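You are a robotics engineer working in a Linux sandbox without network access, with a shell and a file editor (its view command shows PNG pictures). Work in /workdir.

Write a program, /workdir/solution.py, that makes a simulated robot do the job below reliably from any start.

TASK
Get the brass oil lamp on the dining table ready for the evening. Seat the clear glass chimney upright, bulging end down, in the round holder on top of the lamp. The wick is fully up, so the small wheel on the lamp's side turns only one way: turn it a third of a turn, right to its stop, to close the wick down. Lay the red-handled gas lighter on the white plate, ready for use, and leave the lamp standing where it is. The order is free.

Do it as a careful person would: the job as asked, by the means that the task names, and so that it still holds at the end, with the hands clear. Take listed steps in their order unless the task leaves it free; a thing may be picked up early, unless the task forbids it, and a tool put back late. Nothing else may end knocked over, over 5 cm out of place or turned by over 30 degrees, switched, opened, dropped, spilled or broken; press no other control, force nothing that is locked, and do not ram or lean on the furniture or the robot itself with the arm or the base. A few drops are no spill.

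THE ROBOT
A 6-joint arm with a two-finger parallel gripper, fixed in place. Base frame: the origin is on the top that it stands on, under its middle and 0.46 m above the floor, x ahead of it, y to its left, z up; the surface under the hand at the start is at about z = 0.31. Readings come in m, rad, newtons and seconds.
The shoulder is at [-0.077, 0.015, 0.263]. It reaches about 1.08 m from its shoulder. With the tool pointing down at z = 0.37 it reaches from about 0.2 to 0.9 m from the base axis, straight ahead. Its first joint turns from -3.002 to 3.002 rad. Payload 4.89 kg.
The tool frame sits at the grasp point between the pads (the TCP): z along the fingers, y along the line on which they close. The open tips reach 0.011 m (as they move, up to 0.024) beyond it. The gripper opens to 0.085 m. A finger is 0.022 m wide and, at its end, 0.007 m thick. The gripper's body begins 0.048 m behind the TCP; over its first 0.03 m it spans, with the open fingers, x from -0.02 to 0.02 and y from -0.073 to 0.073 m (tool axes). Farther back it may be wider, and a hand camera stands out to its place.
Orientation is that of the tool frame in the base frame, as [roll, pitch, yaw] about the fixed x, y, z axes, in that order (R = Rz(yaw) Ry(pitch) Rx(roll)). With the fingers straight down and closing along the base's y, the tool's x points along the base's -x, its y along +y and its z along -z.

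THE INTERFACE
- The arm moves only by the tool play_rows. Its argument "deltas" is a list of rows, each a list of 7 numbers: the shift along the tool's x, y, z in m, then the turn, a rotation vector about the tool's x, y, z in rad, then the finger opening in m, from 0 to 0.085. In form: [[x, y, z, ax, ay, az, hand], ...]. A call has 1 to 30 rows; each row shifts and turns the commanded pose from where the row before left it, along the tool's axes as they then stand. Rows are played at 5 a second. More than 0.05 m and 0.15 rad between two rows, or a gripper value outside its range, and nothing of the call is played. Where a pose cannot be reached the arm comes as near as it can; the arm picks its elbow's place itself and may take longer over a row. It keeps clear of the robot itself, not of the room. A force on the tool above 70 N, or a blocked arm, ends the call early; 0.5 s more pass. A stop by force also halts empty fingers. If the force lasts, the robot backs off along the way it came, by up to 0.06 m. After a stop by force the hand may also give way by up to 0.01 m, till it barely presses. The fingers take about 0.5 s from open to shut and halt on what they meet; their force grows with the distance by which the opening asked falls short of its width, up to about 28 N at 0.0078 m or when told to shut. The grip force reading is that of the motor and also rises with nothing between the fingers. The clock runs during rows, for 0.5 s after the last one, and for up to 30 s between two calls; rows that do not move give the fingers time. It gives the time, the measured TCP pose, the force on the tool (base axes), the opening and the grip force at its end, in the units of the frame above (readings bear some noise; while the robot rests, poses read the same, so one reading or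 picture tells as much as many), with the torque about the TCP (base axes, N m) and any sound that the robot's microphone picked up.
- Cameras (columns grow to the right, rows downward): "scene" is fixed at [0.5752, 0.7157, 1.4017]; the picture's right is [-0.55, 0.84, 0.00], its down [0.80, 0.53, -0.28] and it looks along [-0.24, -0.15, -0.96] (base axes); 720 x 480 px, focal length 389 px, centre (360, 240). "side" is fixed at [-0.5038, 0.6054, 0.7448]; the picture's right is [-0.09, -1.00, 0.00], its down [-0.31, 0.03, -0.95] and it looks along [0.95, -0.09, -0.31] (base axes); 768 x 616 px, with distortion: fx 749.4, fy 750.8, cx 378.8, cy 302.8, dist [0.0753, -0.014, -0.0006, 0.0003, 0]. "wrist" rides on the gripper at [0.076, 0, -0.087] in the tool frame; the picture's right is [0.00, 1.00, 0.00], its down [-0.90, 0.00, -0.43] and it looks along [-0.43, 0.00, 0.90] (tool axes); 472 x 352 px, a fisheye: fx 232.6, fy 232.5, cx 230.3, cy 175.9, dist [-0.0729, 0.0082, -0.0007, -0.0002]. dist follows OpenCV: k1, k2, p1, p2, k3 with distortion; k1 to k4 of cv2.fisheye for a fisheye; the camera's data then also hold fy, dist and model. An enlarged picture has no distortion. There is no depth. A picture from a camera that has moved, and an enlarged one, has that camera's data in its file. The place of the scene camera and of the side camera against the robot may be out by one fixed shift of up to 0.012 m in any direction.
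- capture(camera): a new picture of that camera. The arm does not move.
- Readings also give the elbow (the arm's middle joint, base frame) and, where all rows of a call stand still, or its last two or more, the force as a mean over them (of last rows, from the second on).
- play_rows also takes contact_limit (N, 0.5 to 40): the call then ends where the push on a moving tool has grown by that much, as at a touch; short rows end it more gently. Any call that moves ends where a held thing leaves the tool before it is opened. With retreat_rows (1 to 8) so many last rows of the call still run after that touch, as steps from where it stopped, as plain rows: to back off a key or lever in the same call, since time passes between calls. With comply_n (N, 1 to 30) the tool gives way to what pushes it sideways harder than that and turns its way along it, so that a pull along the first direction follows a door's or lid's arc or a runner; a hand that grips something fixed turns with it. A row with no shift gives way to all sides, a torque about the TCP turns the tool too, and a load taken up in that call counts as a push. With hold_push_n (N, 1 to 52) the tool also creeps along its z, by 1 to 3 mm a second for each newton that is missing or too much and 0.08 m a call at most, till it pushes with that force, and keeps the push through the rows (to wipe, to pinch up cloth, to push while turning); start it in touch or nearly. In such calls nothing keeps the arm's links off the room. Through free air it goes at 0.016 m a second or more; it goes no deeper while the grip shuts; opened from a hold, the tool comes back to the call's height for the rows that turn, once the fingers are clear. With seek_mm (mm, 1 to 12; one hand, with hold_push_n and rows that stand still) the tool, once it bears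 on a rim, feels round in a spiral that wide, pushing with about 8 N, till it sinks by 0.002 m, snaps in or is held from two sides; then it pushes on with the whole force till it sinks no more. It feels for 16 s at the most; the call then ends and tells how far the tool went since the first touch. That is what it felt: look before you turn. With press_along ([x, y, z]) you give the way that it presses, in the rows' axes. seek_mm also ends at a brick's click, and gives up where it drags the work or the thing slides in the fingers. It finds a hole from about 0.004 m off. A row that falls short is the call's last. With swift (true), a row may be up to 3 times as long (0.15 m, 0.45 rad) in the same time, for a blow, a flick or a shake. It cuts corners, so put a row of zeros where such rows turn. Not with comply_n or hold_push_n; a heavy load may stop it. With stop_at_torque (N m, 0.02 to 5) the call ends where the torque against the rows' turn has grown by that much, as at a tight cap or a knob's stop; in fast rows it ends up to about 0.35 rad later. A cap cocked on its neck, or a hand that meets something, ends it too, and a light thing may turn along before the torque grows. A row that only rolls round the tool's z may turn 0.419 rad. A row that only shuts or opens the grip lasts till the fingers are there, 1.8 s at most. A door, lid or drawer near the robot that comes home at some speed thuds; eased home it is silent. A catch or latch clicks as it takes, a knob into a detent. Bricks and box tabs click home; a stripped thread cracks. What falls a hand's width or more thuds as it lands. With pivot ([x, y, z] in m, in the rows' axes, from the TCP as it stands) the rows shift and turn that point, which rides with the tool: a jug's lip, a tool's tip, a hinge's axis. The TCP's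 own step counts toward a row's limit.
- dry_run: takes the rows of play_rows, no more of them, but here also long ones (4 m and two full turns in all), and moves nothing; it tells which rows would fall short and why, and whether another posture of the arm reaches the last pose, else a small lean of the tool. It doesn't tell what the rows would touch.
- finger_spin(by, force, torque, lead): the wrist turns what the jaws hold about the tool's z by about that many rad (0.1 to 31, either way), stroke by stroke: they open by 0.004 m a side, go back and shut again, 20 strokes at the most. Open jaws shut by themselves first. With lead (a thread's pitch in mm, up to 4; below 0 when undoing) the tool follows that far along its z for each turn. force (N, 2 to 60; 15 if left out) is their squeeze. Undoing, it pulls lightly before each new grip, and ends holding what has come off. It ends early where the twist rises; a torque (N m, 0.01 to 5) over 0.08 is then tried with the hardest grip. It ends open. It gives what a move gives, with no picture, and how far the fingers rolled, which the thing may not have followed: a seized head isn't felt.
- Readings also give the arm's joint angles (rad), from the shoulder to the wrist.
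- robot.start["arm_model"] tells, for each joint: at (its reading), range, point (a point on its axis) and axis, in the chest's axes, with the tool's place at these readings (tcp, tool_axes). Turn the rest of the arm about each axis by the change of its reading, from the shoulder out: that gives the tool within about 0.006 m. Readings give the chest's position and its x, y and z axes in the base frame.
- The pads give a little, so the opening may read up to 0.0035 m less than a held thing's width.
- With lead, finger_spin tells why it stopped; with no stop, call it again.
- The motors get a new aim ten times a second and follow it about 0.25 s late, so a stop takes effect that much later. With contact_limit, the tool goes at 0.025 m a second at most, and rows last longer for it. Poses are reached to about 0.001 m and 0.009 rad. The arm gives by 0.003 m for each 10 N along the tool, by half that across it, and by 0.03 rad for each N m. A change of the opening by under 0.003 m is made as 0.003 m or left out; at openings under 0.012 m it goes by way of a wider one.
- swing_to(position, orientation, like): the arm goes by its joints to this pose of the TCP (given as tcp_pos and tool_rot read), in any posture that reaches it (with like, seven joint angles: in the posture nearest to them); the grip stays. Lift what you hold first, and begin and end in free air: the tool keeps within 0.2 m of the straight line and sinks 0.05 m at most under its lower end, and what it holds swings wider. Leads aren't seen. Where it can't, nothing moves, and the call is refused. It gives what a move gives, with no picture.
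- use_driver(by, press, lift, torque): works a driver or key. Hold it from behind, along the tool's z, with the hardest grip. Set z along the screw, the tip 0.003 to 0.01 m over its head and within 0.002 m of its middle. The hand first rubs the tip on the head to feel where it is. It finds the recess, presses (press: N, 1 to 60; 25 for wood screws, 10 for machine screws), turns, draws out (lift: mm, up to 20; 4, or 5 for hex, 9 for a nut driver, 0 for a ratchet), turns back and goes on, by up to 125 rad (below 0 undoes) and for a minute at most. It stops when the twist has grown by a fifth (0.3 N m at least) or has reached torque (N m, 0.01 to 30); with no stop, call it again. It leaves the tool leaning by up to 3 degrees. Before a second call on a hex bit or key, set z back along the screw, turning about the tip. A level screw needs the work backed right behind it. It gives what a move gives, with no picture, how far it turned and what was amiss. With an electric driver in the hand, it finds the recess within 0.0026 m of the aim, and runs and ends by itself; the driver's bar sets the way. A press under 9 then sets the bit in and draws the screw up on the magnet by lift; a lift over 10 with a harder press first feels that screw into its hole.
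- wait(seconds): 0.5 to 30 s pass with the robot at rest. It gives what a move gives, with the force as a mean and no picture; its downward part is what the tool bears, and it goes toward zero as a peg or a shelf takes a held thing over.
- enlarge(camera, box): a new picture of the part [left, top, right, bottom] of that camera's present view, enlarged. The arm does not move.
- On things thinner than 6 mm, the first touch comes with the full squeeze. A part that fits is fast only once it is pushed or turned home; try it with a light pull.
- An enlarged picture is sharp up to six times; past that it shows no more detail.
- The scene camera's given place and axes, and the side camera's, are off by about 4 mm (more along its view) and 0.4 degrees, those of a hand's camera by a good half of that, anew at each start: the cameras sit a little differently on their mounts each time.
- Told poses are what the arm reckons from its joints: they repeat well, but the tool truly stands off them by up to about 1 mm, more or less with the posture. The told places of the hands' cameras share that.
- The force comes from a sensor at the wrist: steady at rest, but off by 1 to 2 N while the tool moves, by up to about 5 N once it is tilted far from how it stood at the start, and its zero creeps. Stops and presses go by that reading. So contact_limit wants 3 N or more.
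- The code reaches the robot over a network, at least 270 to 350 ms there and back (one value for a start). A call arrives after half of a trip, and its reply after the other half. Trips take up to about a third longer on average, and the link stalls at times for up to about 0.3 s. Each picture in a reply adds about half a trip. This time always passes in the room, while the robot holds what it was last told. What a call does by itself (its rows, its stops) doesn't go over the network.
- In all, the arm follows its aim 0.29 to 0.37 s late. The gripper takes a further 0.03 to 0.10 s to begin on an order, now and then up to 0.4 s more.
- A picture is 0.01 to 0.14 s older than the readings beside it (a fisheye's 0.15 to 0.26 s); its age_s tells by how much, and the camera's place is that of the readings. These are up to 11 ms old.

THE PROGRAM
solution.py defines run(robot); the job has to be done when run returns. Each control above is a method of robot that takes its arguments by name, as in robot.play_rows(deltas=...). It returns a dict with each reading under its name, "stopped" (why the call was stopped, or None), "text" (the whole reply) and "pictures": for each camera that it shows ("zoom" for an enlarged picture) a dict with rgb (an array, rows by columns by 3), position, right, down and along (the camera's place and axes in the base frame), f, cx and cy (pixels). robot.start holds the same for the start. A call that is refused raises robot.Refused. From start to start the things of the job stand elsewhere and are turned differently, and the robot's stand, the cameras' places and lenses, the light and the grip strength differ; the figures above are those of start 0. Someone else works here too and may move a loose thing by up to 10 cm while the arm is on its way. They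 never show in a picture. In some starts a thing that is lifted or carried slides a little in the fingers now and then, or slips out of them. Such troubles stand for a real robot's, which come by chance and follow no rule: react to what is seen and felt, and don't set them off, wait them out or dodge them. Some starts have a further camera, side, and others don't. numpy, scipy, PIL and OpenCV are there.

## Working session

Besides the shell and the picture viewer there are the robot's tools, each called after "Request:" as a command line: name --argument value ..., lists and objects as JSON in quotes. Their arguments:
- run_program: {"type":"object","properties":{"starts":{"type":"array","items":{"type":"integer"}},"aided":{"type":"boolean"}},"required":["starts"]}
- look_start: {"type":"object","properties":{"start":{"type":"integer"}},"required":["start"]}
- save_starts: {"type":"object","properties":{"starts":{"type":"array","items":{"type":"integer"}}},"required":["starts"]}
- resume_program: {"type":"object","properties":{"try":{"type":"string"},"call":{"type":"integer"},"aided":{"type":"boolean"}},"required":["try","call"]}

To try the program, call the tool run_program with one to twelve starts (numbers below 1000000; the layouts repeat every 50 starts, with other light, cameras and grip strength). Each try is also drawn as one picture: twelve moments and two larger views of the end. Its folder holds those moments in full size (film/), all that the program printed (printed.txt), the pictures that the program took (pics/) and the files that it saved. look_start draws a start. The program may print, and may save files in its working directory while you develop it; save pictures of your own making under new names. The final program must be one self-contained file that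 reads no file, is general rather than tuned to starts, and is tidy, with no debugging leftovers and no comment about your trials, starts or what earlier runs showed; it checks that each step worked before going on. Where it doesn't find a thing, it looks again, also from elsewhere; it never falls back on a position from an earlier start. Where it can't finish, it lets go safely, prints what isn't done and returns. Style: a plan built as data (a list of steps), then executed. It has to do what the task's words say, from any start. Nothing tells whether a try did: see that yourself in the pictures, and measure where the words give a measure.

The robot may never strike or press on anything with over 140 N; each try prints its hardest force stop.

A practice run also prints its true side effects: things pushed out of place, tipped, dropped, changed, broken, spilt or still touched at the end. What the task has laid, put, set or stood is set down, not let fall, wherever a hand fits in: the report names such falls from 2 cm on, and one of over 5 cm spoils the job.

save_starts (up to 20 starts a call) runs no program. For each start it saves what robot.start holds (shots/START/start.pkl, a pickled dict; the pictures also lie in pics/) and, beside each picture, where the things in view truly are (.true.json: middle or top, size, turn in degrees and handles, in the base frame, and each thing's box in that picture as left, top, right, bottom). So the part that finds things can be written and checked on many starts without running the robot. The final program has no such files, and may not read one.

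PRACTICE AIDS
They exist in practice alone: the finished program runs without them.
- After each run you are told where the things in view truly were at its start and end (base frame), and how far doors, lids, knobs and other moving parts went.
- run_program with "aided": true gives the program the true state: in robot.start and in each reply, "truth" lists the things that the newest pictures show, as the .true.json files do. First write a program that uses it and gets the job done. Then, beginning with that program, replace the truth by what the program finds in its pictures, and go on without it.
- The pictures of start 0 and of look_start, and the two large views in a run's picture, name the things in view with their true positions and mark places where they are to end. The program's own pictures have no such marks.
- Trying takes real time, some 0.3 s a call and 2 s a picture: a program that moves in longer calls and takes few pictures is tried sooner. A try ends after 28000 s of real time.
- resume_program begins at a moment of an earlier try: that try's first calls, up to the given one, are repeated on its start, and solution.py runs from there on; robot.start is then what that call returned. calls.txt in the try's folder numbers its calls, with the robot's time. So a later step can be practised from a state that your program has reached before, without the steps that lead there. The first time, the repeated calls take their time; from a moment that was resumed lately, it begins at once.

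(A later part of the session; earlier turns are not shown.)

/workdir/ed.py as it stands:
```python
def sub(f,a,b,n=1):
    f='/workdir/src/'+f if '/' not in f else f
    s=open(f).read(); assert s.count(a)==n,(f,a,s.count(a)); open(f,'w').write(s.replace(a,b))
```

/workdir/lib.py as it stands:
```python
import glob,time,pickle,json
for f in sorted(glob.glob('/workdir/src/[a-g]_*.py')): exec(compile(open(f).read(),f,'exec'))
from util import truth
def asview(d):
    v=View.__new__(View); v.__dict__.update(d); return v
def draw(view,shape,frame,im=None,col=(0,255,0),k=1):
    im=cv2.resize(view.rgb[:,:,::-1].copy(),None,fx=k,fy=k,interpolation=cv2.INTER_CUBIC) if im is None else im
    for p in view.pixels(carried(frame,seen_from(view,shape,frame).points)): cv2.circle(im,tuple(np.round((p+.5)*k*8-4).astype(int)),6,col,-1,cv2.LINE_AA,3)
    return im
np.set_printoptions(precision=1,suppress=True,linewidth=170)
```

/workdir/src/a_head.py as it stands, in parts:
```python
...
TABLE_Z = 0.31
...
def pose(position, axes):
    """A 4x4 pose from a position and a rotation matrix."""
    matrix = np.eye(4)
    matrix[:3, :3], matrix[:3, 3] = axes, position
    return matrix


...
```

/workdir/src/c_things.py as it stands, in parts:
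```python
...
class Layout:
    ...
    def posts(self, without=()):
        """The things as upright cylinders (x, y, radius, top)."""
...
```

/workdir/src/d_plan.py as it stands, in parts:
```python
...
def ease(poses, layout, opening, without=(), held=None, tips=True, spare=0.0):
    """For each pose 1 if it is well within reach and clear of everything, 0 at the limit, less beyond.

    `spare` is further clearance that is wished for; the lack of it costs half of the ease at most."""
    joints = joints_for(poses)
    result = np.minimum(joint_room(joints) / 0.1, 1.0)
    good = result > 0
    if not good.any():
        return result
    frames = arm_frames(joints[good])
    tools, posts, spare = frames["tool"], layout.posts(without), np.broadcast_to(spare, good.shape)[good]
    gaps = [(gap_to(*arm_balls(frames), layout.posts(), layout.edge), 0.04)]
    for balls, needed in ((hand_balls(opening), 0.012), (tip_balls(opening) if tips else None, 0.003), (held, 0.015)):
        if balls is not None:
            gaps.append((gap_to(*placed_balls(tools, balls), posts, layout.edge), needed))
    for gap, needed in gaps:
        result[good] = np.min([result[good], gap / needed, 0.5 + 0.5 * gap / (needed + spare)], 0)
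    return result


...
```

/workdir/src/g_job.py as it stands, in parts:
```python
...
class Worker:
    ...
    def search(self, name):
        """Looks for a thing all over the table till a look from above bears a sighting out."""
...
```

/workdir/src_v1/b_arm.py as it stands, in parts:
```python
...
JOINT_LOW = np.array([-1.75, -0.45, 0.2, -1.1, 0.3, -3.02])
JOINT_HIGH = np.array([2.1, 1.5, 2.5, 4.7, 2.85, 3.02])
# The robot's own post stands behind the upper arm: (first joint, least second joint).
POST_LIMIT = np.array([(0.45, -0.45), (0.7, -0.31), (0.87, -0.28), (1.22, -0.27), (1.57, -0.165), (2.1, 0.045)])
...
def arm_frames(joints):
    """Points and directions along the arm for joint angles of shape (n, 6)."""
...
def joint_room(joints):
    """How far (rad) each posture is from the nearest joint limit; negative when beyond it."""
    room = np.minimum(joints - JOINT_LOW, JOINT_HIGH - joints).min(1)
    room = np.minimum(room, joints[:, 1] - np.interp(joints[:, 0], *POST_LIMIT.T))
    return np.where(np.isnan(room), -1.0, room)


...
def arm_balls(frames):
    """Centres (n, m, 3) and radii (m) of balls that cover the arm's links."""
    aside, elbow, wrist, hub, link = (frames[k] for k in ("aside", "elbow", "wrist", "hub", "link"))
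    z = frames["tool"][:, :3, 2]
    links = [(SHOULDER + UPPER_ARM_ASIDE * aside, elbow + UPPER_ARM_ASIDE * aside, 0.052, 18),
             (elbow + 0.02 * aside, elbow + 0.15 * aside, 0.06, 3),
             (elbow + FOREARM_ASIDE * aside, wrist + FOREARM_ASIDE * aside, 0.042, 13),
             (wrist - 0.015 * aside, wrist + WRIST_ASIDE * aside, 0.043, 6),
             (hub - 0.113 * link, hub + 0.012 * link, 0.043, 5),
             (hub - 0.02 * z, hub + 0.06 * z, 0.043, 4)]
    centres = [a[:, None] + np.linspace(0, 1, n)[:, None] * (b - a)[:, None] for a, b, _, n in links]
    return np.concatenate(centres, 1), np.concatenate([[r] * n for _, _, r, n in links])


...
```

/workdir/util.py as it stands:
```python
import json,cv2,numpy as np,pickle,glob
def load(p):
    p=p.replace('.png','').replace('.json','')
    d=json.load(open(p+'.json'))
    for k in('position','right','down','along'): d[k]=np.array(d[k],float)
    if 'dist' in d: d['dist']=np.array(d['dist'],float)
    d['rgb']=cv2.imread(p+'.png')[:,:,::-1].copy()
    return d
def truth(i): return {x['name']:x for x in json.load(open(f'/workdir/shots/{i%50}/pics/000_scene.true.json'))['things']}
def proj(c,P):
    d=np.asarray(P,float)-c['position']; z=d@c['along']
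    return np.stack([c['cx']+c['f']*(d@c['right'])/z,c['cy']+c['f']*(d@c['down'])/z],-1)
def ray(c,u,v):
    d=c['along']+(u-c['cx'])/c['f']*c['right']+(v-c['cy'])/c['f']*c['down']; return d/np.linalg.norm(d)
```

```bash
cd /workdir && ls runs | tail -20; ls runs/015_start28; cat runs/015_start28/log.txt | head -120
```

```text
010_start6
011_start15
011_start16
011_start17
011_start4
012_start18
012_start20
012_start22
012_start23
013_start23
013_start24
013_start27
014_start23
014_start24
014_start44
015_start25
015_start26
015_start28
015_start31
015_start34
calls.txt
film
film.png
log.txt
pics
printed.txt
replies.pkl
solution.py
   0.0 #0 == find the things on the table 1
   0.0 #2 spot scene lamp 0.47 [ 282.  -319.3  312.9] err [-11.    9.7]
   0.0 #2 spot scene plate 0.47 [ 428.7 -171.3  310. ] err [-13.3  13.7]
   0.0 #2 spot scene lighter 0.51 [ 604.2 -530.6  310. ] err [-7.3 18. ]
   0.0 #3 spot scene chimney 0.68 [ 149.3 -773.1  310. ] err [-3.7  9.9]
   0.0 #3 == measure the lamp and the cameras 1
   9.4 #6 spot wrist lamp 0.58 [ 292.5 -330.5  310. ] err [-0.5 -1.5]
  15.5 #9 spot wrist lamp 0.57 [ 294.8 -330.   309.3] err [ 1.8 -1. ]
  15.5 #9 cal [ 0.1  1.6 -0.3] [11.4 -9.9 -2.9]
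  15.5 #9 == lay the lighter on the plate 7
  19.6 #11 spot wrist plate 0.47 [ 442.4 -184.6  310. ] err [0.4 0.4]
  24.0 #13 spot wrist lighter 0.46 [ 611.4 -549.4  310. ] err [-0.1 -0.9]
  24.0 #15 spot scene chimney 0.69 [ 160.7 -782.7  310. ] err [7.7 0.3]
  24.0 #15 plan_lighter [20.  57.3  0. ]
  31.2 #18 spot wrist lighter 0.44 [ 611.  -549.3  310. ] err [-0.5 -0.8]
  38.4 #20 grip lighter 0.0221
  45.7 #24 still plate_outline True 0.36 [-1.6 -0.5  0. ]
  53.4 #26 stopped stopped in row 20: the force on the tool changed by as much as was asked; the commanded po [0.4975, -0.1652, 0.3622] [-0.5 -0.7  2.3]
  53.4 #26 touch lighter 1.3 [-0.5 -0.7  2.3]
  57.5 #28 PRINT Trouble in 'lay the lighter on the plate': check failed on purpose
  61.7 #30 == lay the lighter on the plate 7
  66.9 #34 spot wrist plate 0.43 [ 441.2 -185.   310. ] err [-0.8  0. ]
  69.4 #36 spot wrist lighter 0.44 [ 484.  -171.1  322. ] err [-2.8 -2. ]
  69.4 #38 spot scene chimney 0.69 [ 160.7 -782.7  310. ] err [7.7 0.3]
  69.4 #38 plan_lighter [ 0.  57.3  0. ]
  75.8 #41 spot wrist lighter 0.34 [ 488.  -168.8  322. ] err [1.2 0.3]
  82.9 #43 grip lighter 0.0221
  86.6 #46 still plate_outline True 0.36 [0.4 0.7 0. ]
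  95.6 #48 stopped stopped in row 26: the force on the tool changed by as much as was asked; the commanded po [0.4904, -0.1668, 0.3483] [-0.1  0.   2.1]
  95.6 #48 touch lighter -11.3 [-0.1  0.   2.1]
 104.4 #53 spot wrist plate 0.43 [ 441.7 -185.1  310. ] err [-0.3 -0.1]
 104.4 #54 spot wrist lighter 0.43 [ 485.9 -169.6  322. ] err [ 0.1 -1.5]
 104.4 #54 == seat the chimney in the holder 6
 108.5 #57 spot wrist lamp 0.58 [ 293.6 -329.2  309.8] err [ 0.6 -0.2]
 115.4 #61 spot wrist chimney 0.46 [ 153.7 -782.5  310. ] err [0.7 0.5]
 124.9 #64 grip chimney 0.0381
 127.9 #66 held 0.61 foot [0.  0.2 0.8] tilt [-0.4 -0.3]
 132.3 #67 PRINT toppling toward -157.0 at 0.79
 134.4 #68 TRUTH lamp chimney [0.152, -0.782, 0.403] 120.0 0 -> [0.133, -0.748, 0.406] 120.0 24 tcp [0.1227, -0.7248, 0.4605] w 0.0381
 136.5 #69 TRUTH lamp chimney [0.133, -0.748, 0.406] 120.0 24 -> [0.13, -0.733, 0.399] 123.0 32 tcp [0.1229, -0.7249, 0.4604] w 0.0851
 136.5 #69 PRINT Trouble in 'seat the chimney in the holder': toppled on purpose
 140.7 #71 TRUTH lamp chimney [0.13, -0.733, 0.399] 123.0 32 -> [0.11, -0.654, 0.338] -9.0 96 tcp [0.146, -0.6755, 0.4839] w 0.0851
 140.7 #71 == seat the chimney in the holder 7
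 143.3 #73 spot scene chimney NONE
 143.3 #74 spot wrist chimney NONE
 143.3 #75 lying 0.32 err [4.2 0.4]
 143.3 #76 lying 0.57 err [5.4 0.3]
 159.0 #78 lying 0.47 err [0.  0.2]
 159.0 #78 plan_righting width 0.0396 fingers [-4.  -5.5 -7.3] down [ 127.4 -652.   458.1]
 175.0 #82 grip chimney 0.0409
 182.2 #84 TRUTH lamp chimney [0.109, -0.634, 0.373] -9.0 96 -> [0.111, -0.659, 0.473] 147.0 0 tcp [0.1263, -0.6527, 0.532] w 0.0409
 182.2 #84 PRINT Trouble in 'seat the chimney in the holder': the arm fell short of its aim
 194.5 #88 TRUTH lamp chimney [0.111, -0.659, 0.472] 147.0 0 -> [0.143, -0.801, 0.338] -160.0 96 tcp [0.1263, -0.6527, 0.5309] w 0.0543
 196.1 #89 stopped stopped in row 3: the arm was blocked (arm near the robot's body); the commanded pose is n [0.1316, -0.6506, 0.5333] [-0.5 -2.6  3.9]
 196.1 #89 == seat the chimney in the holder 7
 200.7 #95 spot scene chimney NONE
 200.7 #96 spot wrist chimney NONE
 200.7 #97 lying 0.60 err [ 0.8 -2.1]
 212.2 #99 lying 0.53 err [-0.  -2.5]
 212.2 #99 plan_righting width 0.07 fingers [-0.1 -6.3 -7.8] down [  35.9 -659.5  349.7]
 234.6 #104 grip chimney 0.0683
 236.5 #105 TRUTH lamp chimney [0.143, -0.801, 0.338] -159.0 96 -> [0.141, -0.782, 0.373] -159.0 96 tcp [0.1364, -0.7307, 0.3847] w 0.0683
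 244.3 #106 TRUTH lamp chimney [0.141, -0.782, 0.373] -159.0 96 -> [0.104, -0.679, 0.439] 49.0 155 tcp [0.1207, -0.689, 0.4881] w 0.0683
 250.1 #107 TRUTH lamp chimney [0.104, -0.679, 0.439] 49.0 155 -> [-0.015, -0.658, 0.394] 105.0 96 tcp [0.036, -0.659, 0.4054] w 0.0683
 257.1 #108 TRUTH lamp chimney [-0.015, -0.658, 0.394] 105.0 96 -> [-0.015, -0.659, 0.338] 105.0 96 tcp [0.0358, -0.6591, 0.3499] w 0.0683
 258.4 #109 stopped stopped in row 2: the force on the tool changed by as much as was asked; the commanded pos [0.0358, -0.6591, 0.3499] [-1.  -1.5  3.2]
 258.4 #109 touch chimney 0.2 [-1.  -1.5  3.2]
 269.0 #115 spot scene chimney NONE
 269.0 #116 spot wrist chimney NONE
 269.0 #117 lying 0.58 err [-0.8 -0.7]
 280.1 #119 lying 0.54 err [-0.6 -0.7]
 280.1 #119 plan_righting width 0.07 fingers [-4.8 -0.8 -8.7] down [ 224.3 -648.2  350.5]
 293.8 #123 grip chimney 0.0672
 295.8 #124 TRUTH lamp chimney [-0.017, -0.659, 0.338] 102.0 96 -> [-0.016, -0.638, 0.372] 102.0 96 tcp [0.0375, -0.6385, 0.3847] w 0.0672
 299.6 #125 TRUTH lamp chimney [-0.016, -0.638, 0.372] 102.0 96 -> [0.178, -0.621, 0.394] 71.0 96 tcp [0.2246, -0.6478, 0.406] w 0.0672
 306.9 #126 TRUTH lamp chimney [0.178, -0.621, 0.394] 71.0 96 -> [0.178, -0.621, 0.338] 72.0 96 tcp [0.2249, -0.6481, 0.3509] w 0.0672
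 306.9 #126 stopped stopped in row 30: the force on the tool changed by as much as was asked; the commanded po [0.2249, -0.6481, 0.3509] [-1.4 -0.2  2.6]
 306.9 #126 touch chimney 0.4 [-1.4 -0.2  2.6]
 318.4 #133 spot scene chimney NONE
 318.4 #134 spot wrist chimney NONE
 318.4 #135 lying 0.52 err [-0.4 -0. ]
 329.9 #137 lying 0.51 err [-1.2  0.1]
 329.9 #137 plan_righting width 0.0396 fingers [ 0.6 -2.8 -9.6] down [ 146.7 -650.1  450.7]
 344.1 #141 grip chimney 0.04
 352.1 #143 TRUTH lamp chimney [0.175, -0.603, 0.373] 72.0 96 -> [0.141, -0.654, 0.455] 53.0 1 tcp [0.1467, -0.649, 0.5059] w 0.04
 361.9 #145 stopped stopped in row 6: the arm was blocked (forearm on something outside); the commanded pose i [0.146, -0.6488, 0.4666] [ 0.  -5.1  2.5]
 361.9 #145 touch chimney 15.9 [ 0.  -5.1  2.5]
 363.6 #146 TRUTH lamp chimney [0.141, -0.654, 0.415] 53.0 0 -> [0.141, -0.655, 0.4] 55.0 0 tcp [0.146, -0.6488, 0.4664] w 0.0549
 370.8 #151 spot scene chimney 0.63 [ 146.5 -655.9  310. ] err [ 5.5 -0.9]
 375.1 #154 spot wrist lamp 0.58 [ 293.7 -328.9  309.9] err [0.7 0.1]
 381.2 #158 spot wrist chimney 0.51 [ 141.6 -655.   310. ] err [0.6 0. ]
 389.7 #160 grip chimney 0.0384
 392.7 #162 held 0.57 foot [-0.3  0.5  0.4] tilt [-0.6  0.4]
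 398.9 #165 held 0.55 foot [-0.1  0.1 -0.2] tilt [-0.  -0.2]
 398.9 #166 still lamp_round True 0.25 [-0.  -0.2  0. ]
 407.9 #168 stopped stopped in row 21: the force on the tool changed by as much as was asked; the commanded po [0.295, -0.3252, 0.5549] [ 0.5 -4.6  3.8]
 407.9 #168 touch chimney 0.8 [ 0.5 -4.6  3.8]
 411.3 #170 PRINT Trouble in 'seat the chimney in the holder': check failed on purpose
 414.3 #172 == seat the chimney in the holder 7
 417.3 #177 spot scene chimney NONE
 417.3 #179 spot wrist chimney 0.69 [ 293.2 -328.2  404. ] err [0.2 0.8]
 423.7 #182 spot wrist lamp NONE
 423.7 #184 spot scene lamp 0.34 [ 293.6 -328.6  307.6] err [0.6 0.4]
 423.7 #186 spot wrist lamp NONE
 434.3 #190 spot scene lamp 0.37 [ 293.3 -329.3  310.5] err [ 0.3 -0.3]
 434.3 #191 spot wrist lamp NONE
 445.2 #194 spot wrist lamp NONE
 451.4 #197 spot scene lamp 0.37 [ 293.3 -329.3  310.5] err [ 0.3 -0.3]
 451.4 #198 spot wrist lamp NONE
 460.8 #202 spot wrist lamp NONE
 470.0 #206 spot scene lamp 0.37 [ 293.2 -329.3  310.3] err [ 0.2 -0.3]
 470.0 #207 spot wrist lamp NONE
 483.8 #212 spot wrist lamp 0.30 [ 293.6 -329.2  309.4] err [ 0.6 -0.2]
 489.9 #214 spot wrist lamp NONE
 489.9 #215 spot scene lamp NONE
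 496.4 #218 spot scene lamp 0.34 [ 293.5 -328.7  308.2] err [0.5 0.3]
 496.4 #219 spot wrist lamp NONE
 507.5 #223 spot wrist lamp 0.30 [ 293.9 -329.1  309.7] err [ 0.9 -0.1]
 514.5 #226 spot wrist lamp NONE
 514.5 #228 spot scene lamp 0.35 [ 293.4 -329.   309.3] err [0.4 0. ]
```

```bash
cd /workdir && python3 - <<'E'
import pickle, numpy as np
R=pickle.load(open('runs/015_start28/replies.pkl','rb'))
for i in range(78,92):
    n,k,r=R[i]
    print(i+1,n,{a:b for a,b in k.items() if a!='deltas'},len(k.get('deltas',[])),r.get('tcp_pos'),r.get('joint angles'),r.get('ft_force'),r.get('stopped'))
    if n=='play_rows' and 82<=i<=87: print('    ',r['text'][:700].replace('\n',' | '))
E
```

```text
79 play_rows {} 3 [0.1867, -0.6124, 0.4746] [-1.381, 0.22, 0.0, 1.405, 1.836, 2.115, -1.958] [0.2, -2.5, 2.9] None
80 play_rows {} 21 [0.1414, -0.555, 0.3988] [-1.464, 0.007, 0.0, 2.005, 2.606, 2.053, -0.229] [0.5, -3.8, 3.1] None
81 play_rows {'contact_limit': 5} 17 [0.1127, -0.5937, 0.3464] [-1.536, 0.141, 0.0, 2.019, 2.789, 2.007, -0.291] [0.1, -3.0, 2.7] None
82 play_rows {} 3 [0.1125, -0.5938, 0.3465] [-1.536, 0.143, 0.0, 2.019, 2.789, 2.007, -0.291] [0.0, -2.8, 3.1] None
83 play_rows {} 5 [0.1119, -0.5734, 0.3821] [-1.536, 0.049, 0.0, 2.018, 2.693, 2.007, -0.291] [0.0, -3.5, 2.0] None
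     clock: 176.9 | tcp_pos: [0.1119, -0.5734, 0.3821] | tool_rot: [-2.546, 0.482, 1.904] | ft_force: [0.0, -3.5, 2.0] | torque: [0.69, -0.19, -0.2] | grip_width: 0.0409 | finger_force: 44.4 | joint angles: [-1.536, 0.049, 0.0, 2.018, 2.693, 2.007, -0.291] | elbow: [0.0682, -0.02, 0.6881] | joints allow a turn about the tool's z of: [3.316, -2.618] | chest position: [-0.0001, 0.0, 0.2631] | chest axes: [[1.0, 0.0, 0.0], [0.0, 1.0, 0.0], [0.0, 0.0, 1.0]]
84 play_rows {} 22 [0.1263, -0.6527, 0.532] [-1.342, 0.335, 0.0, 1.37, 1.946, 2.684, -1.829] [0.1, -3.1, 3.2] None
     clock: 182.2 | tcp_pos: [0.1263, -0.6527, 0.532] | tool_rot: [-3.123, -1.127, -2.819] | ft_force: [0.1, -3.1, 3.2] | torque: [0.44, -0.51, -0.36] | grip_width: 0.0409 | finger_force: 45.0 | joint angles: [-1.342, 0.335, 0.0, 1.37, 1.946, 2.684, -1.829] | elbow: [0.098, -0.1341, 0.664] | out of reach, approached as far as the arm can: row 21 (row 21: the arm would meet the robot's body; short by 0.008 m and 0.0 rad) | joints allow a turn about the tool's z of: [4.887, -1.222] | chest position: [-0.0001, 0.0, 0.2631] | chest axes: [[1.0, 0.0, 0.0], [0.0, 1.0, 0.0], [0.0, 0.0, 1.0]]
85 wait {'seconds': 1.0} 0 [0.1262, -0.6528, 0.5322] [-1.342, 0.335, 0.0, 1.37, 1.946, 2.683, -1.829] [0.1, -2.9, 3.5] None
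86 play_rows {'contact_limit': 3.5} 30 [0.1263, -0.6527, 0.531] [-1.342, 0.335, 0.0, 1.372, 1.95, 2.683, -1.829] [-0.2, -2.7, 3.7] None
     clock: 191.1 | tcp_pos: [0.1263, -0.6527, 0.531] | tool_rot: [-3.121, -1.126, -2.819] | ft_force: [-0.2, -2.7, 3.7] | torque: [0.43, -0.59, -0.29] | grip_width: 0.0409 | finger_force: 45.0 | joint angles: [-1.342, 0.335, 0.0, 1.372, 1.95, 2.683, -1.829] | elbow: [0.098, -0.1351, 0.6639] | joints allow a turn about the tool's z of: [2.967, -1.222] | chest position: [-0.0001, 0.0, 0.2631] | chest axes: [[1.0, 0.0, 0.0], [0.0, 1.0, 0.0], [0.0, 0.0, 1.0]]
87 play_rows {'contact_limit': 3.5} 4 [0.1263, -0.6527, 0.531] [-1.342, 0.335, 0.0, 1.372, 1.95, 2.683, -1.829] [-0.1, -2.7, 3.6] None
     clock: 192.8 | tcp_pos: [0.1263, -0.6527, 0.531] | tool_rot: [-3.121, -1.126, -2.819] | ft_force: [-0.1, -2.7, 3.6] | torque: [0.43, -0.55, -0.3] | grip_width: 0.0409 | finger_force: 44.8 | joint angles: [-1.342, 0.335, 0.0, 1.372, 1.95, 2.683, -1.829] | elbow: [0.098, -0.1351, 0.6639] | joints allow a turn about the tool's z of: [2.967, -1.222] | chest position: [-0.0001, 0.0, 0.2631] | chest axes: [[1.0, 0.0, 0.0], [0.0, 1.0, 0.0], [0.0, 0.0, 1.0]]
88 play_rows {} 3 [0.1263, -0.6527, 0.5309] [-1.342, 0.335, 0.0, 1.372, 1.95, 2.683, -1.829] [-0.1, -2.7, 4.1] None
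     clock: 194.5 | tcp_pos: [0.1263, -0.6527, 0.5309] | tool_rot: [-3.121, -1.126, -2.819] | ft_force: [-0.1, -2.7, 4.1] | mean force: [-0.16, -2.74, 4.09] | torque: [0.41, -0.52, -0.3] | grip_width: 0.0543 | finger_force: 0.1 | joint angles: [-1.342, 0.335, 0.0, 1.372, 1.95, 2.683, -1.829] | elbow: [0.098, -0.1351, 0.6639] | joints allow a turn about the tool's z of: [2.269, -1.222] | chest position: [-0.0001, 0.0, 0.2631] | chest axes: [[1.0, 0.0, 0.0], [0.0, 1.0, 0.0], [0.0, 0.0, 1.0]]
89 play_rows {} 7 [0.1316, -0.6506, 0.5333] [-1.333, 0.333, 0.0, 1.363, 1.922, 2.684, -1.81] [-0.5, -2.6, 3.9] stopped in row 3: the arm was blocked (arm near the robot's body); the commanded pose is now the measured one
90 play_rows {} 9 [0.235, -0.5619, 0.5513] [-1.218, 0.086, 0.0, 1.506, 1.977, 2.314, -2.466] [-0.6, -3.4, 2.6] None
91 play_rows {} 3 [0.2347, -0.562, 0.5514] [-1.218, 0.086, 0.0, 1.506, 1.977, 2.314, -2.466] [-0.5, -3.1, 2.8] None
92 capture {'camera': 'scene'} 0 None None None None
```

```bash
cd /workdir && python3 - <<'E'
import pickle, numpy as np
R=pickle.load(open('runs/015_start28/replies.pkl','rb'))
for i in range(141,148):
    n,k,r=R[i]
    print(i+1,n,{a:b for a,b in k.items() if a!='deltas'},len(k.get('deltas',[])),r.get('tcp_pos'),r.get('joint angles'),r.get('ft_force'),r.get('stopped'))
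    if n=='play_rows' and 143<=i<=145: print('    ',r['text'][:900].replace('\n',' | '))
E
cat runs/015_start28/printed.txt | tail -30
grep -l -i "blocked\|fell short" runs/0{07,08,09,10,11,12,13,14,15}_*/log.txt | head -30; grep -h -i "blocked\|fell short" runs/0{07,08,09,10,11,12,13,14,15}_*/log.txt
```

```text
142 play_rows {} 5 [0.1318, -0.5753, 0.3751] [-1.721, 0.051, 0.0, 1.792, 2.107, 1.477, -1.155] [-0.1, -1.5, -0.8] None
143 play_rows {} 23 [0.1467, -0.649, 0.5059] [-1.316, 0.469, 0.0, 1.679, 3.541, 2.655, -2.979] [0.0, -5.4, 2.7] None
144 play_rows {'contact_limit': 3.5} 30 [0.146, -0.6497, 0.4518] [-1.318, 0.539, 0.0, 1.728, 3.641, 2.649, -2.969] [0.0, -5.1, 6.0] None
     clock: 359.0 | tcp_pos: [0.146, -0.6497, 0.4518] | tool_rot: [3.124, -1.478, -2.388] | ft_force: [0.0, -5.1, 6.0] | torque: [0.55, -0.5, -0.55] | grip_width: 0.04 | finger_force: 44.4 | joint angles: [-1.318, 0.539, 0.0, 1.728, 3.641, 2.649, -2.969] | elbow: [0.1212, -0.2099, 0.628] | joints allow a turn about the tool's z of: [5.934, 0.0] | chest position: [-0.0001, 0.0, 0.2631] | chest axes: [[1.0, 0.0, 0.0], [0.0, 1.0, 0.0], [0.0, 0.0, 1.0]] | stops so far: 1
145 play_rows {'contact_limit': 3.5} 8 [0.146, -0.6488, 0.4666] [-1.318, 0.522, 0.0, 1.717, 3.63, 2.649, -2.967] [0.0, -5.1, 2.5] stopped in row 6: the arm was blocked (forearm on something outside); the commanded pose is now the measured one
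     clock: 361.9 | tcp_pos: [0.146, -0.6488, 0.4666] | tool_rot: [-2.948, -1.485, -2.597] | ft_force: [0.0, -5.1, 2.5] | torque: [0.45, -0.37, -0.55] | grip_width: 0.04 | finger_force: 44.2 | joint angles: [-1.318, 0.522, 0.0, 1.717, 3.63, 2.649, -2.967] | elbow: [0.1199, -0.2031, 0.6319] | joints allow a turn about the tool's z of: [5.934, 0.0] | the forearm leant on something, up to 81 N | chest position: [-0.0001, 0.0, 0.2631] | chest axes: [[1.0, 0.0, 0.0], [0.0, 1.0, 0.0], [0.0, 0.0, 1.0]] | hardest press of base, trunk or arm so far: 80 N | stops so far: 2 | stopped in row 6: the arm was blocked (forearm on something outside); the commanded pose is now the measured one
146 play_rows {} 3 [0.146, -0.6488, 0.4664] [-1.318, 0.522, 0.0, 1.717, 3.632, 2.649, -2.969] [-0.1, -4.6, 3.7] None
     clock: 363.6 | tcp_pos: [0.146, -0.6488, 0.4664] | tool_rot: [-2.953, -1.485, -2.594] | ft_force: [-0.1, -4.6, 3.7] | mean force: [-0.06, -4.68, 3.47] | torque: [0.49, -0.43, -0.47] | grip_width: 0.0549 | finger_force: 0.1 | joint angles: [-1.318, 0.522, 0.0, 1.717, 3.632, 2.649, -2.969] | elbow: [0.1199, -0.2032, 0.6308] | joints allow a turn about the tool's z of: [5.934, 0.0] | chest position: [-0.0001, 0.0, 0.2631] | chest axes: [[1.0, 0.0, 0.0], [0.0, 1.0, 0.0], [0.0, 0.0, 1.0]] | hardest press of base, trunk or arm so far: 80 N | stops so far: 2
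147 play_rows {} 7 [0.1903, -0.6084, 0.4721] [-1.215, 0.483, 0.0, 1.761, 3.595, 2.751, -2.922] [-0.6, -5.1, 3.6] None
148 play_rows {} 10 [0.2643, -0.5592, 0.5511] [-1.164, 0.117, 0.0, 1.461, 1.92, 2.332, -2.395] [-0.3, -3.4, 2.5] None
Trouble in 'lay the lighter on the plate': check failed on purpose
toppling toward -157.0 at 0.79
Trouble in 'seat the chimney in the holder': toppled on purpose
Trouble in 'seat the chimney in the holder': the arm fell short of its aim
Trouble in 'seat the chimney in the holder': check failed on purpose
Trouble in 'seat the chimney in the holder': the lamp can't be made out from above
The lamp is ready.
runs/015_start28/log.txt
 182.2 #84 PRINT Trouble in 'seat the chimney in the holder': the arm fell short of its aim
 196.1 #89 stopped stopped in row 3: the arm was blocked (arm near the robot's body); the commanded pose is n [0.1316, -0.6506, 0.5333] [-0.5 -2.6  3.9]
 361.9 #145 stopped stopped in row 6: the arm was blocked (forearm on something outside); the commanded pose i [0.146, -0.6488, 0.4666] [ 0.  -5.1  2.5]grep: runs/007_*/log.txt: No such file or directory
grep: runs/008_*/log.txt: No such file or directory
grep: runs/010_*/log.txt: No such file or directory
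grep: runs/007_*/log.txt: No such file or directory
grep: runs/008_*/log.txt: No such file or directory
grep: runs/010_*/log.txt: No such file or directory
```

```bash
cd /workdir && python3 - <<'E'
import pickle, glob, re, collections
C=collections.Counter()
for f in sorted(glob.glob('runs/*/replies.pkl')):
    R=pickle.load(open(f,'rb'))
    for i,(n,k,r) in enumerate(R):
        for l in r.get('text','').split('\n'):
            if 'out of reach' in l or 'blocked' in l or 'would meet' in l:
                print(f.split('/')[1],i+1,r.get('joint angles'),l[:170])
E
```

```text
015_start28 84 [-1.342, 0.335, 0.0, 1.37, 1.946, 2.684, -1.829] out of reach, approached as far as the arm can: row 21 (row 21: the arm would meet the robot's body; short by 0.008 m and 0.0 rad)
015_start28 89 [-1.333, 0.333, 0.0, 1.363, 1.922, 2.684, -1.81] stopped in row 3: the arm was blocked (arm near the robot's body); the commanded pose is now the measured one
015_start28 145 [-1.318, 0.522, 0.0, 1.717, 3.63, 2.649, -2.967] stopped in row 6: the arm was blocked (forearm on something outside); the commanded pose is now the measured one
015_start28 170 [-0.756, -0.339, 0.0, 1.972, 2.033, 2.571, -2.042] out of reach, approached as far as the arm can: row 2 (row 2: the arm would meet the robot's body; short by 0.006 m and 0.0 rad)
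015_start28 172 [-0.757, -0.339, 0.0, 1.972, 2.033, 2.571, -2.042] out of reach, approached as far as the arm can: row 1 (row 1: the arm would meet the robot's body; short by 0.003 m and 0.0 rad)
```

```bash
cd /workdir && cp solution.py /tmp/solution_dev_prev.py && cat > probe_self.py <<'E'


def run(robot):
    import pickle, re
    s = robot.start
    tool = pose(s["tcp_pos"], Rotation.from_euler("xyz", s["tool_rot"]).as_matrix())
    q0 = np.delete(s["joint angles"], 2)
    def rows_for(tools, last):
        rows = []
        for here in tools:
            c = np.linalg.inv(last) @ here
            rows.append([float(v) for v in (*c[:3, 3], *Rotation.from_matrix(c[:3, :3]).as_rotvec(), 0.04)])
            last = here
        return rows
    out = []
    for q4 in (0.0, 0.6, 1.2, 1.6, 2.0, 2.4, 2.8, 3.2, 3.7, 4.2):
        for q6 in np.arange(-3.0, 3.01, 0.5):
            for q5s in (np.linspace(2.05, 3.0, 20), np.linspace(1.09, 0.14, 20)):
                base = np.array([q0[0], 0.3, 1.1, q4, 1.57, q6])
                way = list(np.linspace(q0, base, 10)[1:]) + [np.r_[base[:4], (1.57 + q5s[0]) / 2, q6]] + [np.r_[base[:4], q5, q6] for q5 in q5s]
                try:
                    r = robot.dry_run(deltas=rows_for(arm_frames(np.array(way))["tool"], tool))["text"]
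                except robot.Refused as e:
                    r = 'REFUSED ' + str(e)
                out.append((q4, q6, q5s, r))
    pickle.dump(out, open('probe.pkl', 'wb'))
    print(out[0][3]); print(out[110][3])
E
cat src/a_head.py src/b_arm.py probe_self.py > solution.py
python3 - <<'E'
import numpy as np
src=''.join(open('/workdir/src/'+f).read() for f in ('a_head.py','b_arm.py'))
exec(src)
for q in ([-1.318, 0.539, 1.728, 3.641, 2.649, -2.969],):
    f=arm_frames(np.array(q)); c,r=arm_balls(f)
    g=c[0,:,2]-r-TABLE_Z; print(np.argmin(g), g.min(), f['wrist'], f['hub'], f['tool'][0,:3,3])
    print(np.round(g,3))
E
```

```text
0 -0.09899999999999998 [[ 0.18978778 -0.50242497  0.37635121]] [[ 0.32441924 -0.48784131  0.47442101]] [ 0.14596559 -0.64990781  0.45203457]
[-0.099 -0.078 -0.056 -0.035 -0.013  0.008  0.03   0.051  0.073  0.094
  0.116  0.137  0.158  0.18   0.201  0.223  0.244  0.266  0.258  0.258
  0.258  0.276  0.255  0.234  0.213  0.192  0.171  0.15   0.129  0.108
  0.087  0.066  0.045  0.024  0.023  0.023  0.023  0.023  0.023  0.023
  0.011  0.041  0.072  0.103  0.133  0.123  0.121  0.118  0.116]
```

Request:
run_program --starts '[28]'

```text
start 28: the program ran to its end; ended at 95 s after 260 calls; force stops 0; side effects: none; picture: runs/016_start28/film.png
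truly, at the start (base frame, m): lamp chimney middle [0.153, -0.783, 0.4], turned 120.0 degrees; oil lamp gallery top [0.293, -0.329, 0.404], turned 144.0 degrees; wick wheel middle [0.243, -0.292, 0.408], turned to 120.0 degrees (shut 0.0, open 120.0); gas lighter middle [0.562, -0.598, 0.324], turned -135.0 degrees; side plate middle [0.442, -0.185, 0.322], turned 156.0 degrees; oil lamp middle [0.293, -0.329, 0.363], turned 144.0 degrees
truly, at the end (base frame, m): lamp chimney middle [0.153, -0.783, 0.4], turned 120.0 degrees; oil lamp gallery top [0.293, -0.329, 0.404], turned 144.0 degrees; wick wheel middle [0.243, -0.292, 0.408], turned to 120.0 degrees (shut 0.0, open 120.0); gas lighter middle [0.562, -0.598, 0.324], turned -135.0 degrees; side plate middle [0.442, -0.185, 0.322], turned 156.0 degrees; oil lamp middle [0.293, -0.329, 0.363], turned 144.0 degrees
truly, parts that move: wick wheel turns from 0 (shut) to 120 (open) degrees: 120 at the start, 120 to 120 on the way, 120 at the end
would fall short: row 30 (row 30: joint 5 at its end (1 is at the shoulder); short by 0.008 m and 0.035 rad; no clear posture reaches the last pose from here; it does with the tool turned by [0.017, -0.227, -0.122] rad about the base axes)
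would fall short: row 24, 25, 26, 27, 28, 29, 30 (row 24: the arm would meet the robot's body; short by 0.008 m and 0.035 rad; no clear posture reaches the last pose from here; it does with the tool turned by [-0.07, 0.244, 0.035] rad about the base axes)
```

```bash
cd /workdir && python3 - <<'E'
import pickle,re,numpy as np
O=pickle.load(open('runs/016_start28/probe.pkl','rb'))
for hi in (1,0):
    print('high' if hi else 'low'); print('q4\\q6 '+' '.join('%6.1f'%v for v in np.arange(-3,3.01,.5)))
    rows={}
    for q4,q6,q5s,t in O:
        if (q5s[0]>1.57)!=hi: continue
        m=re.search(r'fall short: row (\d+).*?\(row \d+: ([^;]*)',t)
        if t.startswith('REF'): c='   ref'
        elif not m: c='     -'
        else:
            i=int(m.group(1))-11
            c=('%5.2f'%q5s[i] if i>=0 else ' r%3d'%(i+11))+('B' if 'body' in m.group(2) else 'j' if 'joint' in m.group(2) else '?')
        rows.setdefault(q4,[]).append(c)
    for q4,c in rows.items(): print('%4.1f  '%q4+' '.join(c))
E
cat plan_test.py
```

```text
high
q4\q6   -3.0   -2.5   -2.0   -1.5   -1.0   -0.5    0.0    0.5    1.0    1.5    2.0    2.5    3.0
 0.0   3.00j  2.20B  2.05B  2.05B  2.25B  2.90B  3.00j  2.25B  2.05B  2.05B  2.20B  2.80B  3.00j
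 0.6   3.00j  2.70B  2.65B  2.70B  2.95B  3.00j  3.00j  2.80B  2.65B  2.65B  2.90B  3.00j  3.00j
 1.2       -  2.65B  2.65B  2.75B      -      -      -  2.70B  2.65B  2.70B  2.95B      -      -
 1.6       -  2.60B  2.60B  2.75B  2.95B      -      -  2.65B  2.60B  2.70B  2.90B      -      -
 2.0   3.00j  2.60B  2.60B  2.70B  2.95B  3.00j  3.00j  2.65B  2.60B  2.65B  2.85B  3.00j  3.00j
 2.4   3.00j  2.60B  2.55B  2.70B  2.95B  3.00j  3.00j  2.65B  2.60B  2.65B  2.85B  3.00j  3.00j
 2.8   3.00j  2.60B  2.60B  2.70B  2.95B  3.00j  3.00j  3.00j  2.60B  2.65B  2.85B  3.00j  3.00j
 3.2   3.00j  2.70B  2.60B  2.70B  2.95B  3.00j  3.00j  2.95B  2.60B  2.65B  2.90B  3.00j  3.00j
 3.7   2.90B  2.70B  2.70B  2.75B  3.00j  3.00j  2.95B  2.75B  2.65B  2.70B  2.90B  3.00j  3.00j
 4.2   2.65B  2.60B  2.65B  2.80B  2.95B  2.95B  2.65B  2.60B  2.60B  2.70B  2.95B  2.95B  2.70B
low
q4\q6   -3.0   -2.5   -2.0   -1.5   -1.0   -0.5    0.0    0.5    1.0    1.5    2.0    2.5    3.0
 0.0       -      -      -      -      -      -      -      -      -      -      -      -      -
 0.6       -      -      -      -      -      -      -      -      -      -      -      -      -
 1.2       -      -      -      -      -      -      -      -      -      -      -      -      -
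 1.6       -      -      -      -      -      -      -      -      -      -      -      -      -
 2.0       -      -      -      -      -      -      -      -      -      -      -      -      -
 2.4       -      -      -      -      -      -      -      -      -      -      -      -      -
 2.8       -      -      -      -      -      -      -      -      -      -      -      -      -
 3.2       -      -      -      -      -      -      -      -      -      -      -      -      -
 3.7       -      -      -      -      -      -      -      -      -      -      -      -      -
 4.2       -      -      -      -      -      -      -      -      -      -      -      -      -
from lib import *
def true_layout(i):
    t=truth(i); a={21:-45,28:-45,27:-45,44:0}.get(i%50,90); l=t['gas lighter']; ly=np.radians(l['yaw'])
    return Layout((heading(np.radians(a))[:2],0.243),on_table(t['oil lamp gallery']['top']),np.radians(t['oil lamp gallery']['yaw']),on_table(t['lamp chimney']['centre']),None,on_table(l['centre'])-0.07*heading(ly),ly,on_table(t['side plate']['centre']))
import lib
def dry(i,L=None):
    """the whole job's poses and ways, without a robot"""
    L=L or true_layout(i); s=pickle.load(open(f'shots/{i}/start.pkl','rb'))
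    st=dict(tool=pose(s['tcp_pos'],Rotation.from_euler('xyz',s['tool_rot']).as_matrix())); log=[]; old=lib.best_of
    def spy(e,c,w):
        k=old(e,c,w); log.append((round(float(e[k]),2),st['at'],w,k if w=='its next place' else '')); return k
    lib.best_of=spy
    q=lambda:joints_for(st['tool'])[0]
    def go(g,op=OPEN,**how): plan_way(L,st['tool'],g,op,**how); st['tool']=g
    def look(n,**how): st['at']='look '+n; k=KINDS[n]; go(view_pose(L,L.place(n)+k.middle*UP,k.away,q(),**how))
    try:
        look('lamp'); look('lamp',unlike=[st['tool']]); look('lamp')
        st['at']='wheel'; sl,sd,r,_=plan_wheel(L,q()); go(backed_off(wheel_grip(L,sl,sd,r),0.05),WHEEL_OPENING,without=['wheel'])
        look('plate'); look('lighter'); st['at']='lighter'
        p,sd,r=plan_lighter(L,q()); g=lighter_frame(L.lighter,L.lighter_yaw)@handle_grip(p,sd,r); go(backed_off(g,0.07),LIGHTER_OPENING)
        st['tool']=shifted(g,0.04*UP); H=handle_grip(p,sd); L.lighter=None; runs=plate_runs(L,H,WAND_YAWS); st['at']='plate'
        over,down=runs[lib.best_of(plate_ease(L,H,runs),0.1*effort(runs[:,0],q()),'the plate')]; go(over,0.022,held=carried_balls(np.linalg.inv(H),lighter_balls()))
        L.put('lighter',down@np.linalg.inv(H)); st['tool']=backed_off(down,0.06); look('plate'); look('lamp'); st['at']='chimney'
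        lean,yaw=plan_chimney(L); g=neck_grip(L.chimney,yaw,lean); go(before_neck(g)); C=np.linalg.inv(g)@upright(L.chimney,yaw)[0]
        st['tool']=neck_lift(g,L.chimney)[-1]; L.chimney=None; st['at']='seat'; down=plan_seat(L,C,q()); go(shifted(down,OVER_SEAT*UP),0.04,level=True,held=carried_balls(C,chimney_balls()))
        L.chimney=L.seat(); st['tool']=backed_off(down,0.06); st['at']='check'
        go(view_pose(L,L.seat()+0.09*UP,0.27,q(),wanted=unit(0.55*heading(bearing(L.seat()))-UP))); look('plate'); st['at']='park'; go(resting_pose(q()))
    except Trouble as e: log.append((-9,st['at'],str(e)))
    lib.best_of=old
    return log
if __name__=='__main__':
    t0=time.time()
    for i in range(50):
        bad=[l for l in dry(i) if l[0]<0.6]
        if bad: print(i,bad)
    print((time.time()-t0)/50)
```

```bash
cd /workdir && cat lib.py; cat fall_plan.py; python3 - <<'E'
import pickle,glob,numpy as np
from lib import *
Q=[];N=[]
for f in sorted(glob.glob('runs/0*/replies.pkl')):
    if '016' in f: continue
    for n,k,r in pickle.load(open(f,'rb')):
        if 'joint angles' in r: Q.append(np.delete(r['joint angles'],2)); N.append(f.split('/')[1])
Q=np.array(Q);N=np.array(N); print(len(Q)); print(Q.min(0),Q.max(0))
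print('q5>2.5',sorted(set(N[Q[:,4]>2.5])))
print('q4<0.6',sorted(set(N[Q[:,3]<0.6])), Q[Q[:,3]<0.6][:,4].max())
c,r=arm_balls(arm_frames(Q)); g=(c[:,21:,2]-r[21:]-TABLE_Z).min(1)
for n in sorted(set(N)): 
    if g[N==n].min()<0.06: print(n,g[N==n].min().round(3))
E
```

```text
import glob,time,pickle,json
for f in sorted(glob.glob('/workdir/src/[a-g]_*.py')): exec(compile(open(f).read(),f,'exec'))
from util import truth
def asview(d):
    v=View.__new__(View); v.__dict__.update(d); return v
def draw(view,shape,frame,im=None,col=(0,255,0),k=1):
    im=cv2.resize(view.rgb[:,:,::-1].copy(),None,fx=k,fy=k,interpolation=cv2.INTER_CUBIC) if im is None else im
    for p in view.pixels(carried(frame,seen_from(view,shape,frame).points)): cv2.circle(im,tuple(np.round((p+.5)*k*8-4).astype(int)),6,col,-1,cv2.LINE_AA,3)
    return im
np.set_printoptions(precision=1,suppress=True,linewidth=170)
from plan_test import *
import collections
cnt=collections.Counter(); rng=np.random.default_rng(1); t0=time.time()
for i in range(50):
  for a in rng.random(3)*2*np.pi:
    L=true_layout(i); foot=L.chimney; L.known=[L.lamp]*4+[L.plate]*4+[L.lighter]*2+[L.chimney]*3; L.lighter=L.plate+0.012*UP
    pts=foot+np.linspace(0.04,0.22,8)[:,None]*heading(a)
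    if min(min(distance(pts[:,:2],p[:2])-p[2]) for p in L.posts(['chimney']))<0.03: continue
    L.put('chimney',upright(foot+0.085*heading(a),a)[0]@LYING); at='look'; path=[]
    tool=resting_pose(np.array([0.6,0,0,0,0,0])); q=lambda:joints_for(tool)[0]
    try:
        for k in range(3):
            at='look'; g=view_pose(L,L.chimney+0.05*UP,0.35,q()); plan_way(L,tool,g,OPEN); tool=g
            if L.fallen is None: break
            g=view_pose(L,carried(L.fallen,0.09*UP),0.26,q()); plan_way(L,tool,g,OPEN); tool=g
            at='plan'; (b,g,l),w,down=plan_righting(L,q()); path.append('neck' if w<0.05 else 'bulge')
            at='before'; plan_way(L,tool,b,w+FINGER_ROOM); H=np.linalg.inv(g)@L.fallen; L.chimney=None
            at='carry'; plan_way(L,l,shifted(down,OVER_SEAT*UP),w,held=carried_balls(H,chimney_balls()))
            L.put('chimney',down@H); tool=backed_off(down,0.06)
        at='take'; plan_chimney(L); r=' '.join(path)
    except Trouble as e: r='FAIL '+' '.join(path)+' '+at; print(i,'%.0f'%np.degrees(wrap(a-bearing(foot))),'%.2f'%distance(foot[:2],SHOULDER[:2]),r,e,flush=True)
    cnt[r]+=1
print(cnt,time.time()-t0)
2725
[-1.7 -0.4  0.2 -0.1  0.5 -3. ] [1.9 1.  2.4 3.7 2.8 3. ]
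q5>2.5 [np.str_('011_start16'), np.str_('015_start25'), np.str_('015_start28')]
q4<0.6 [np.str_('012_start23'), np.str_('015_start26')] 0.806
011_start4 0.043
012_start23 0.06
015_start28 0.011
015_start34 0.056
```

```bash
cd /workdir && time python3 plan_test.py
```

```text
1 [(0.57, 'chimney', 'the chimney', '')]
11 [(0.44, 'chimney', 'the chimney', '')]
29 [(0.56, 'lighter', 'the lighter', '')]
0.977172474861145
real	0m49.176s
user	0m48.761s
sys	0m0.555s
```

```bash
cd /workdir && python3 - <<'E'
from ed import sub
sub('b_arm.py','JOINT_HIGH = np.array([2.1, 1.5, 2.5, 4.7, 2.85, 3.02])','JOINT_HIGH = np.array([2.1, 1.5, 2.5, 4.7, 2.55, 3.02])')
sub('b_arm.py','''    room = np.minimum(joints - JOINT_LOW, JOINT_HIGH - joints).min(1)
    room = np.minimum(room, joints[:, 1] - np.interp(joints[:, 0], *POST_LIMIT.T))
''','''    to_post = joints[:, 1] - np.interp(joints[:, 0], *POST_LIMIT.T)
    hand_to_forearm = np.maximum(joints[:, 3] - 0.6, 1.8 - joints[:, 4])
    room = np.column_stack([joints - JOINT_LOW, JOINT_HIGH - joints, to_post, hand_to_forearm]).min(1)
''')
sub('b_arm.py','WRIST_ASIDE * aside, 0.043, 6),','WRIST_ASIDE * aside, 0.058, 6),')
sub('b_arm.py','hub + 0.012 * link, 0.043, 5),','hub + 0.012 * link, 0.058, 5),')
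sub('d_plan.py','layout.posts(), layout.edge), 0.04)]','layout.posts(), layout.edge), 0.03)]')
E
(time python3 plan_test.py) & (time python3 fall_plan.py > /tmp/fall.txt); wait; cat /tmp/fall.txt; nproc
```

```text
11 [(0.58, 'chimney', 'the chimney', '')]
19 [(0.54, 'lighter', 'the lighter', '')]
0.9791960287094116
0 -65 0.99 FAIL  plan the arm has no clear way to the fallen chimney
0 4 0.99 FAIL  plan the arm has no clear way to the fallen chimney
1 -65 1.00 FAIL  plan the arm has no clear way to the fallen chimney
1 66 1.00 FAIL  plan the arm has no clear way to the fallen chimney
11 -76 1.02 FAIL  plan the arm has no clear way to the fallen chimney
20 48 0.98 FAIL  plan the arm has no clear way to the fallen chimney
20 -48 0.98 FAIL  plan the arm has no clear way to the fallen chimney
21 -20 0.87 FAIL  plan the arm has no clear way to the fallen chimney
22 34 0.99 FAIL  plan the arm has no clear way to the fallen chimney
23 -49 0.99 FAIL  plan the arm has no clear way to the fallen chimney
23 19 0.99 FAIL  plan the arm has no clear way to the fallen chimney
30 24 1.00 FAIL  plan the arm has no clear way to the fallen chimney
42 -5 0.98 FAIL  plan the arm has no clear way to the fallen chimney
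42 29 0.98 FAIL  plan the arm has no clear way to the fallen chimney
42 58 0.98 FAIL  plan the arm has no clear way to the fallen chimney
45 -72 0.99 FAIL  plan the arm has no clear way to the fallen chimney
Counter({'neck': 88, 'bulge neck': 38, 'FAIL  plan': 16}) 107.30823826789856
2
real	0m49.378s
user	0m48.220s
sys	0m0.486s

real	1m47.773s
user	1m39.328s
sys	0m7.547s
```

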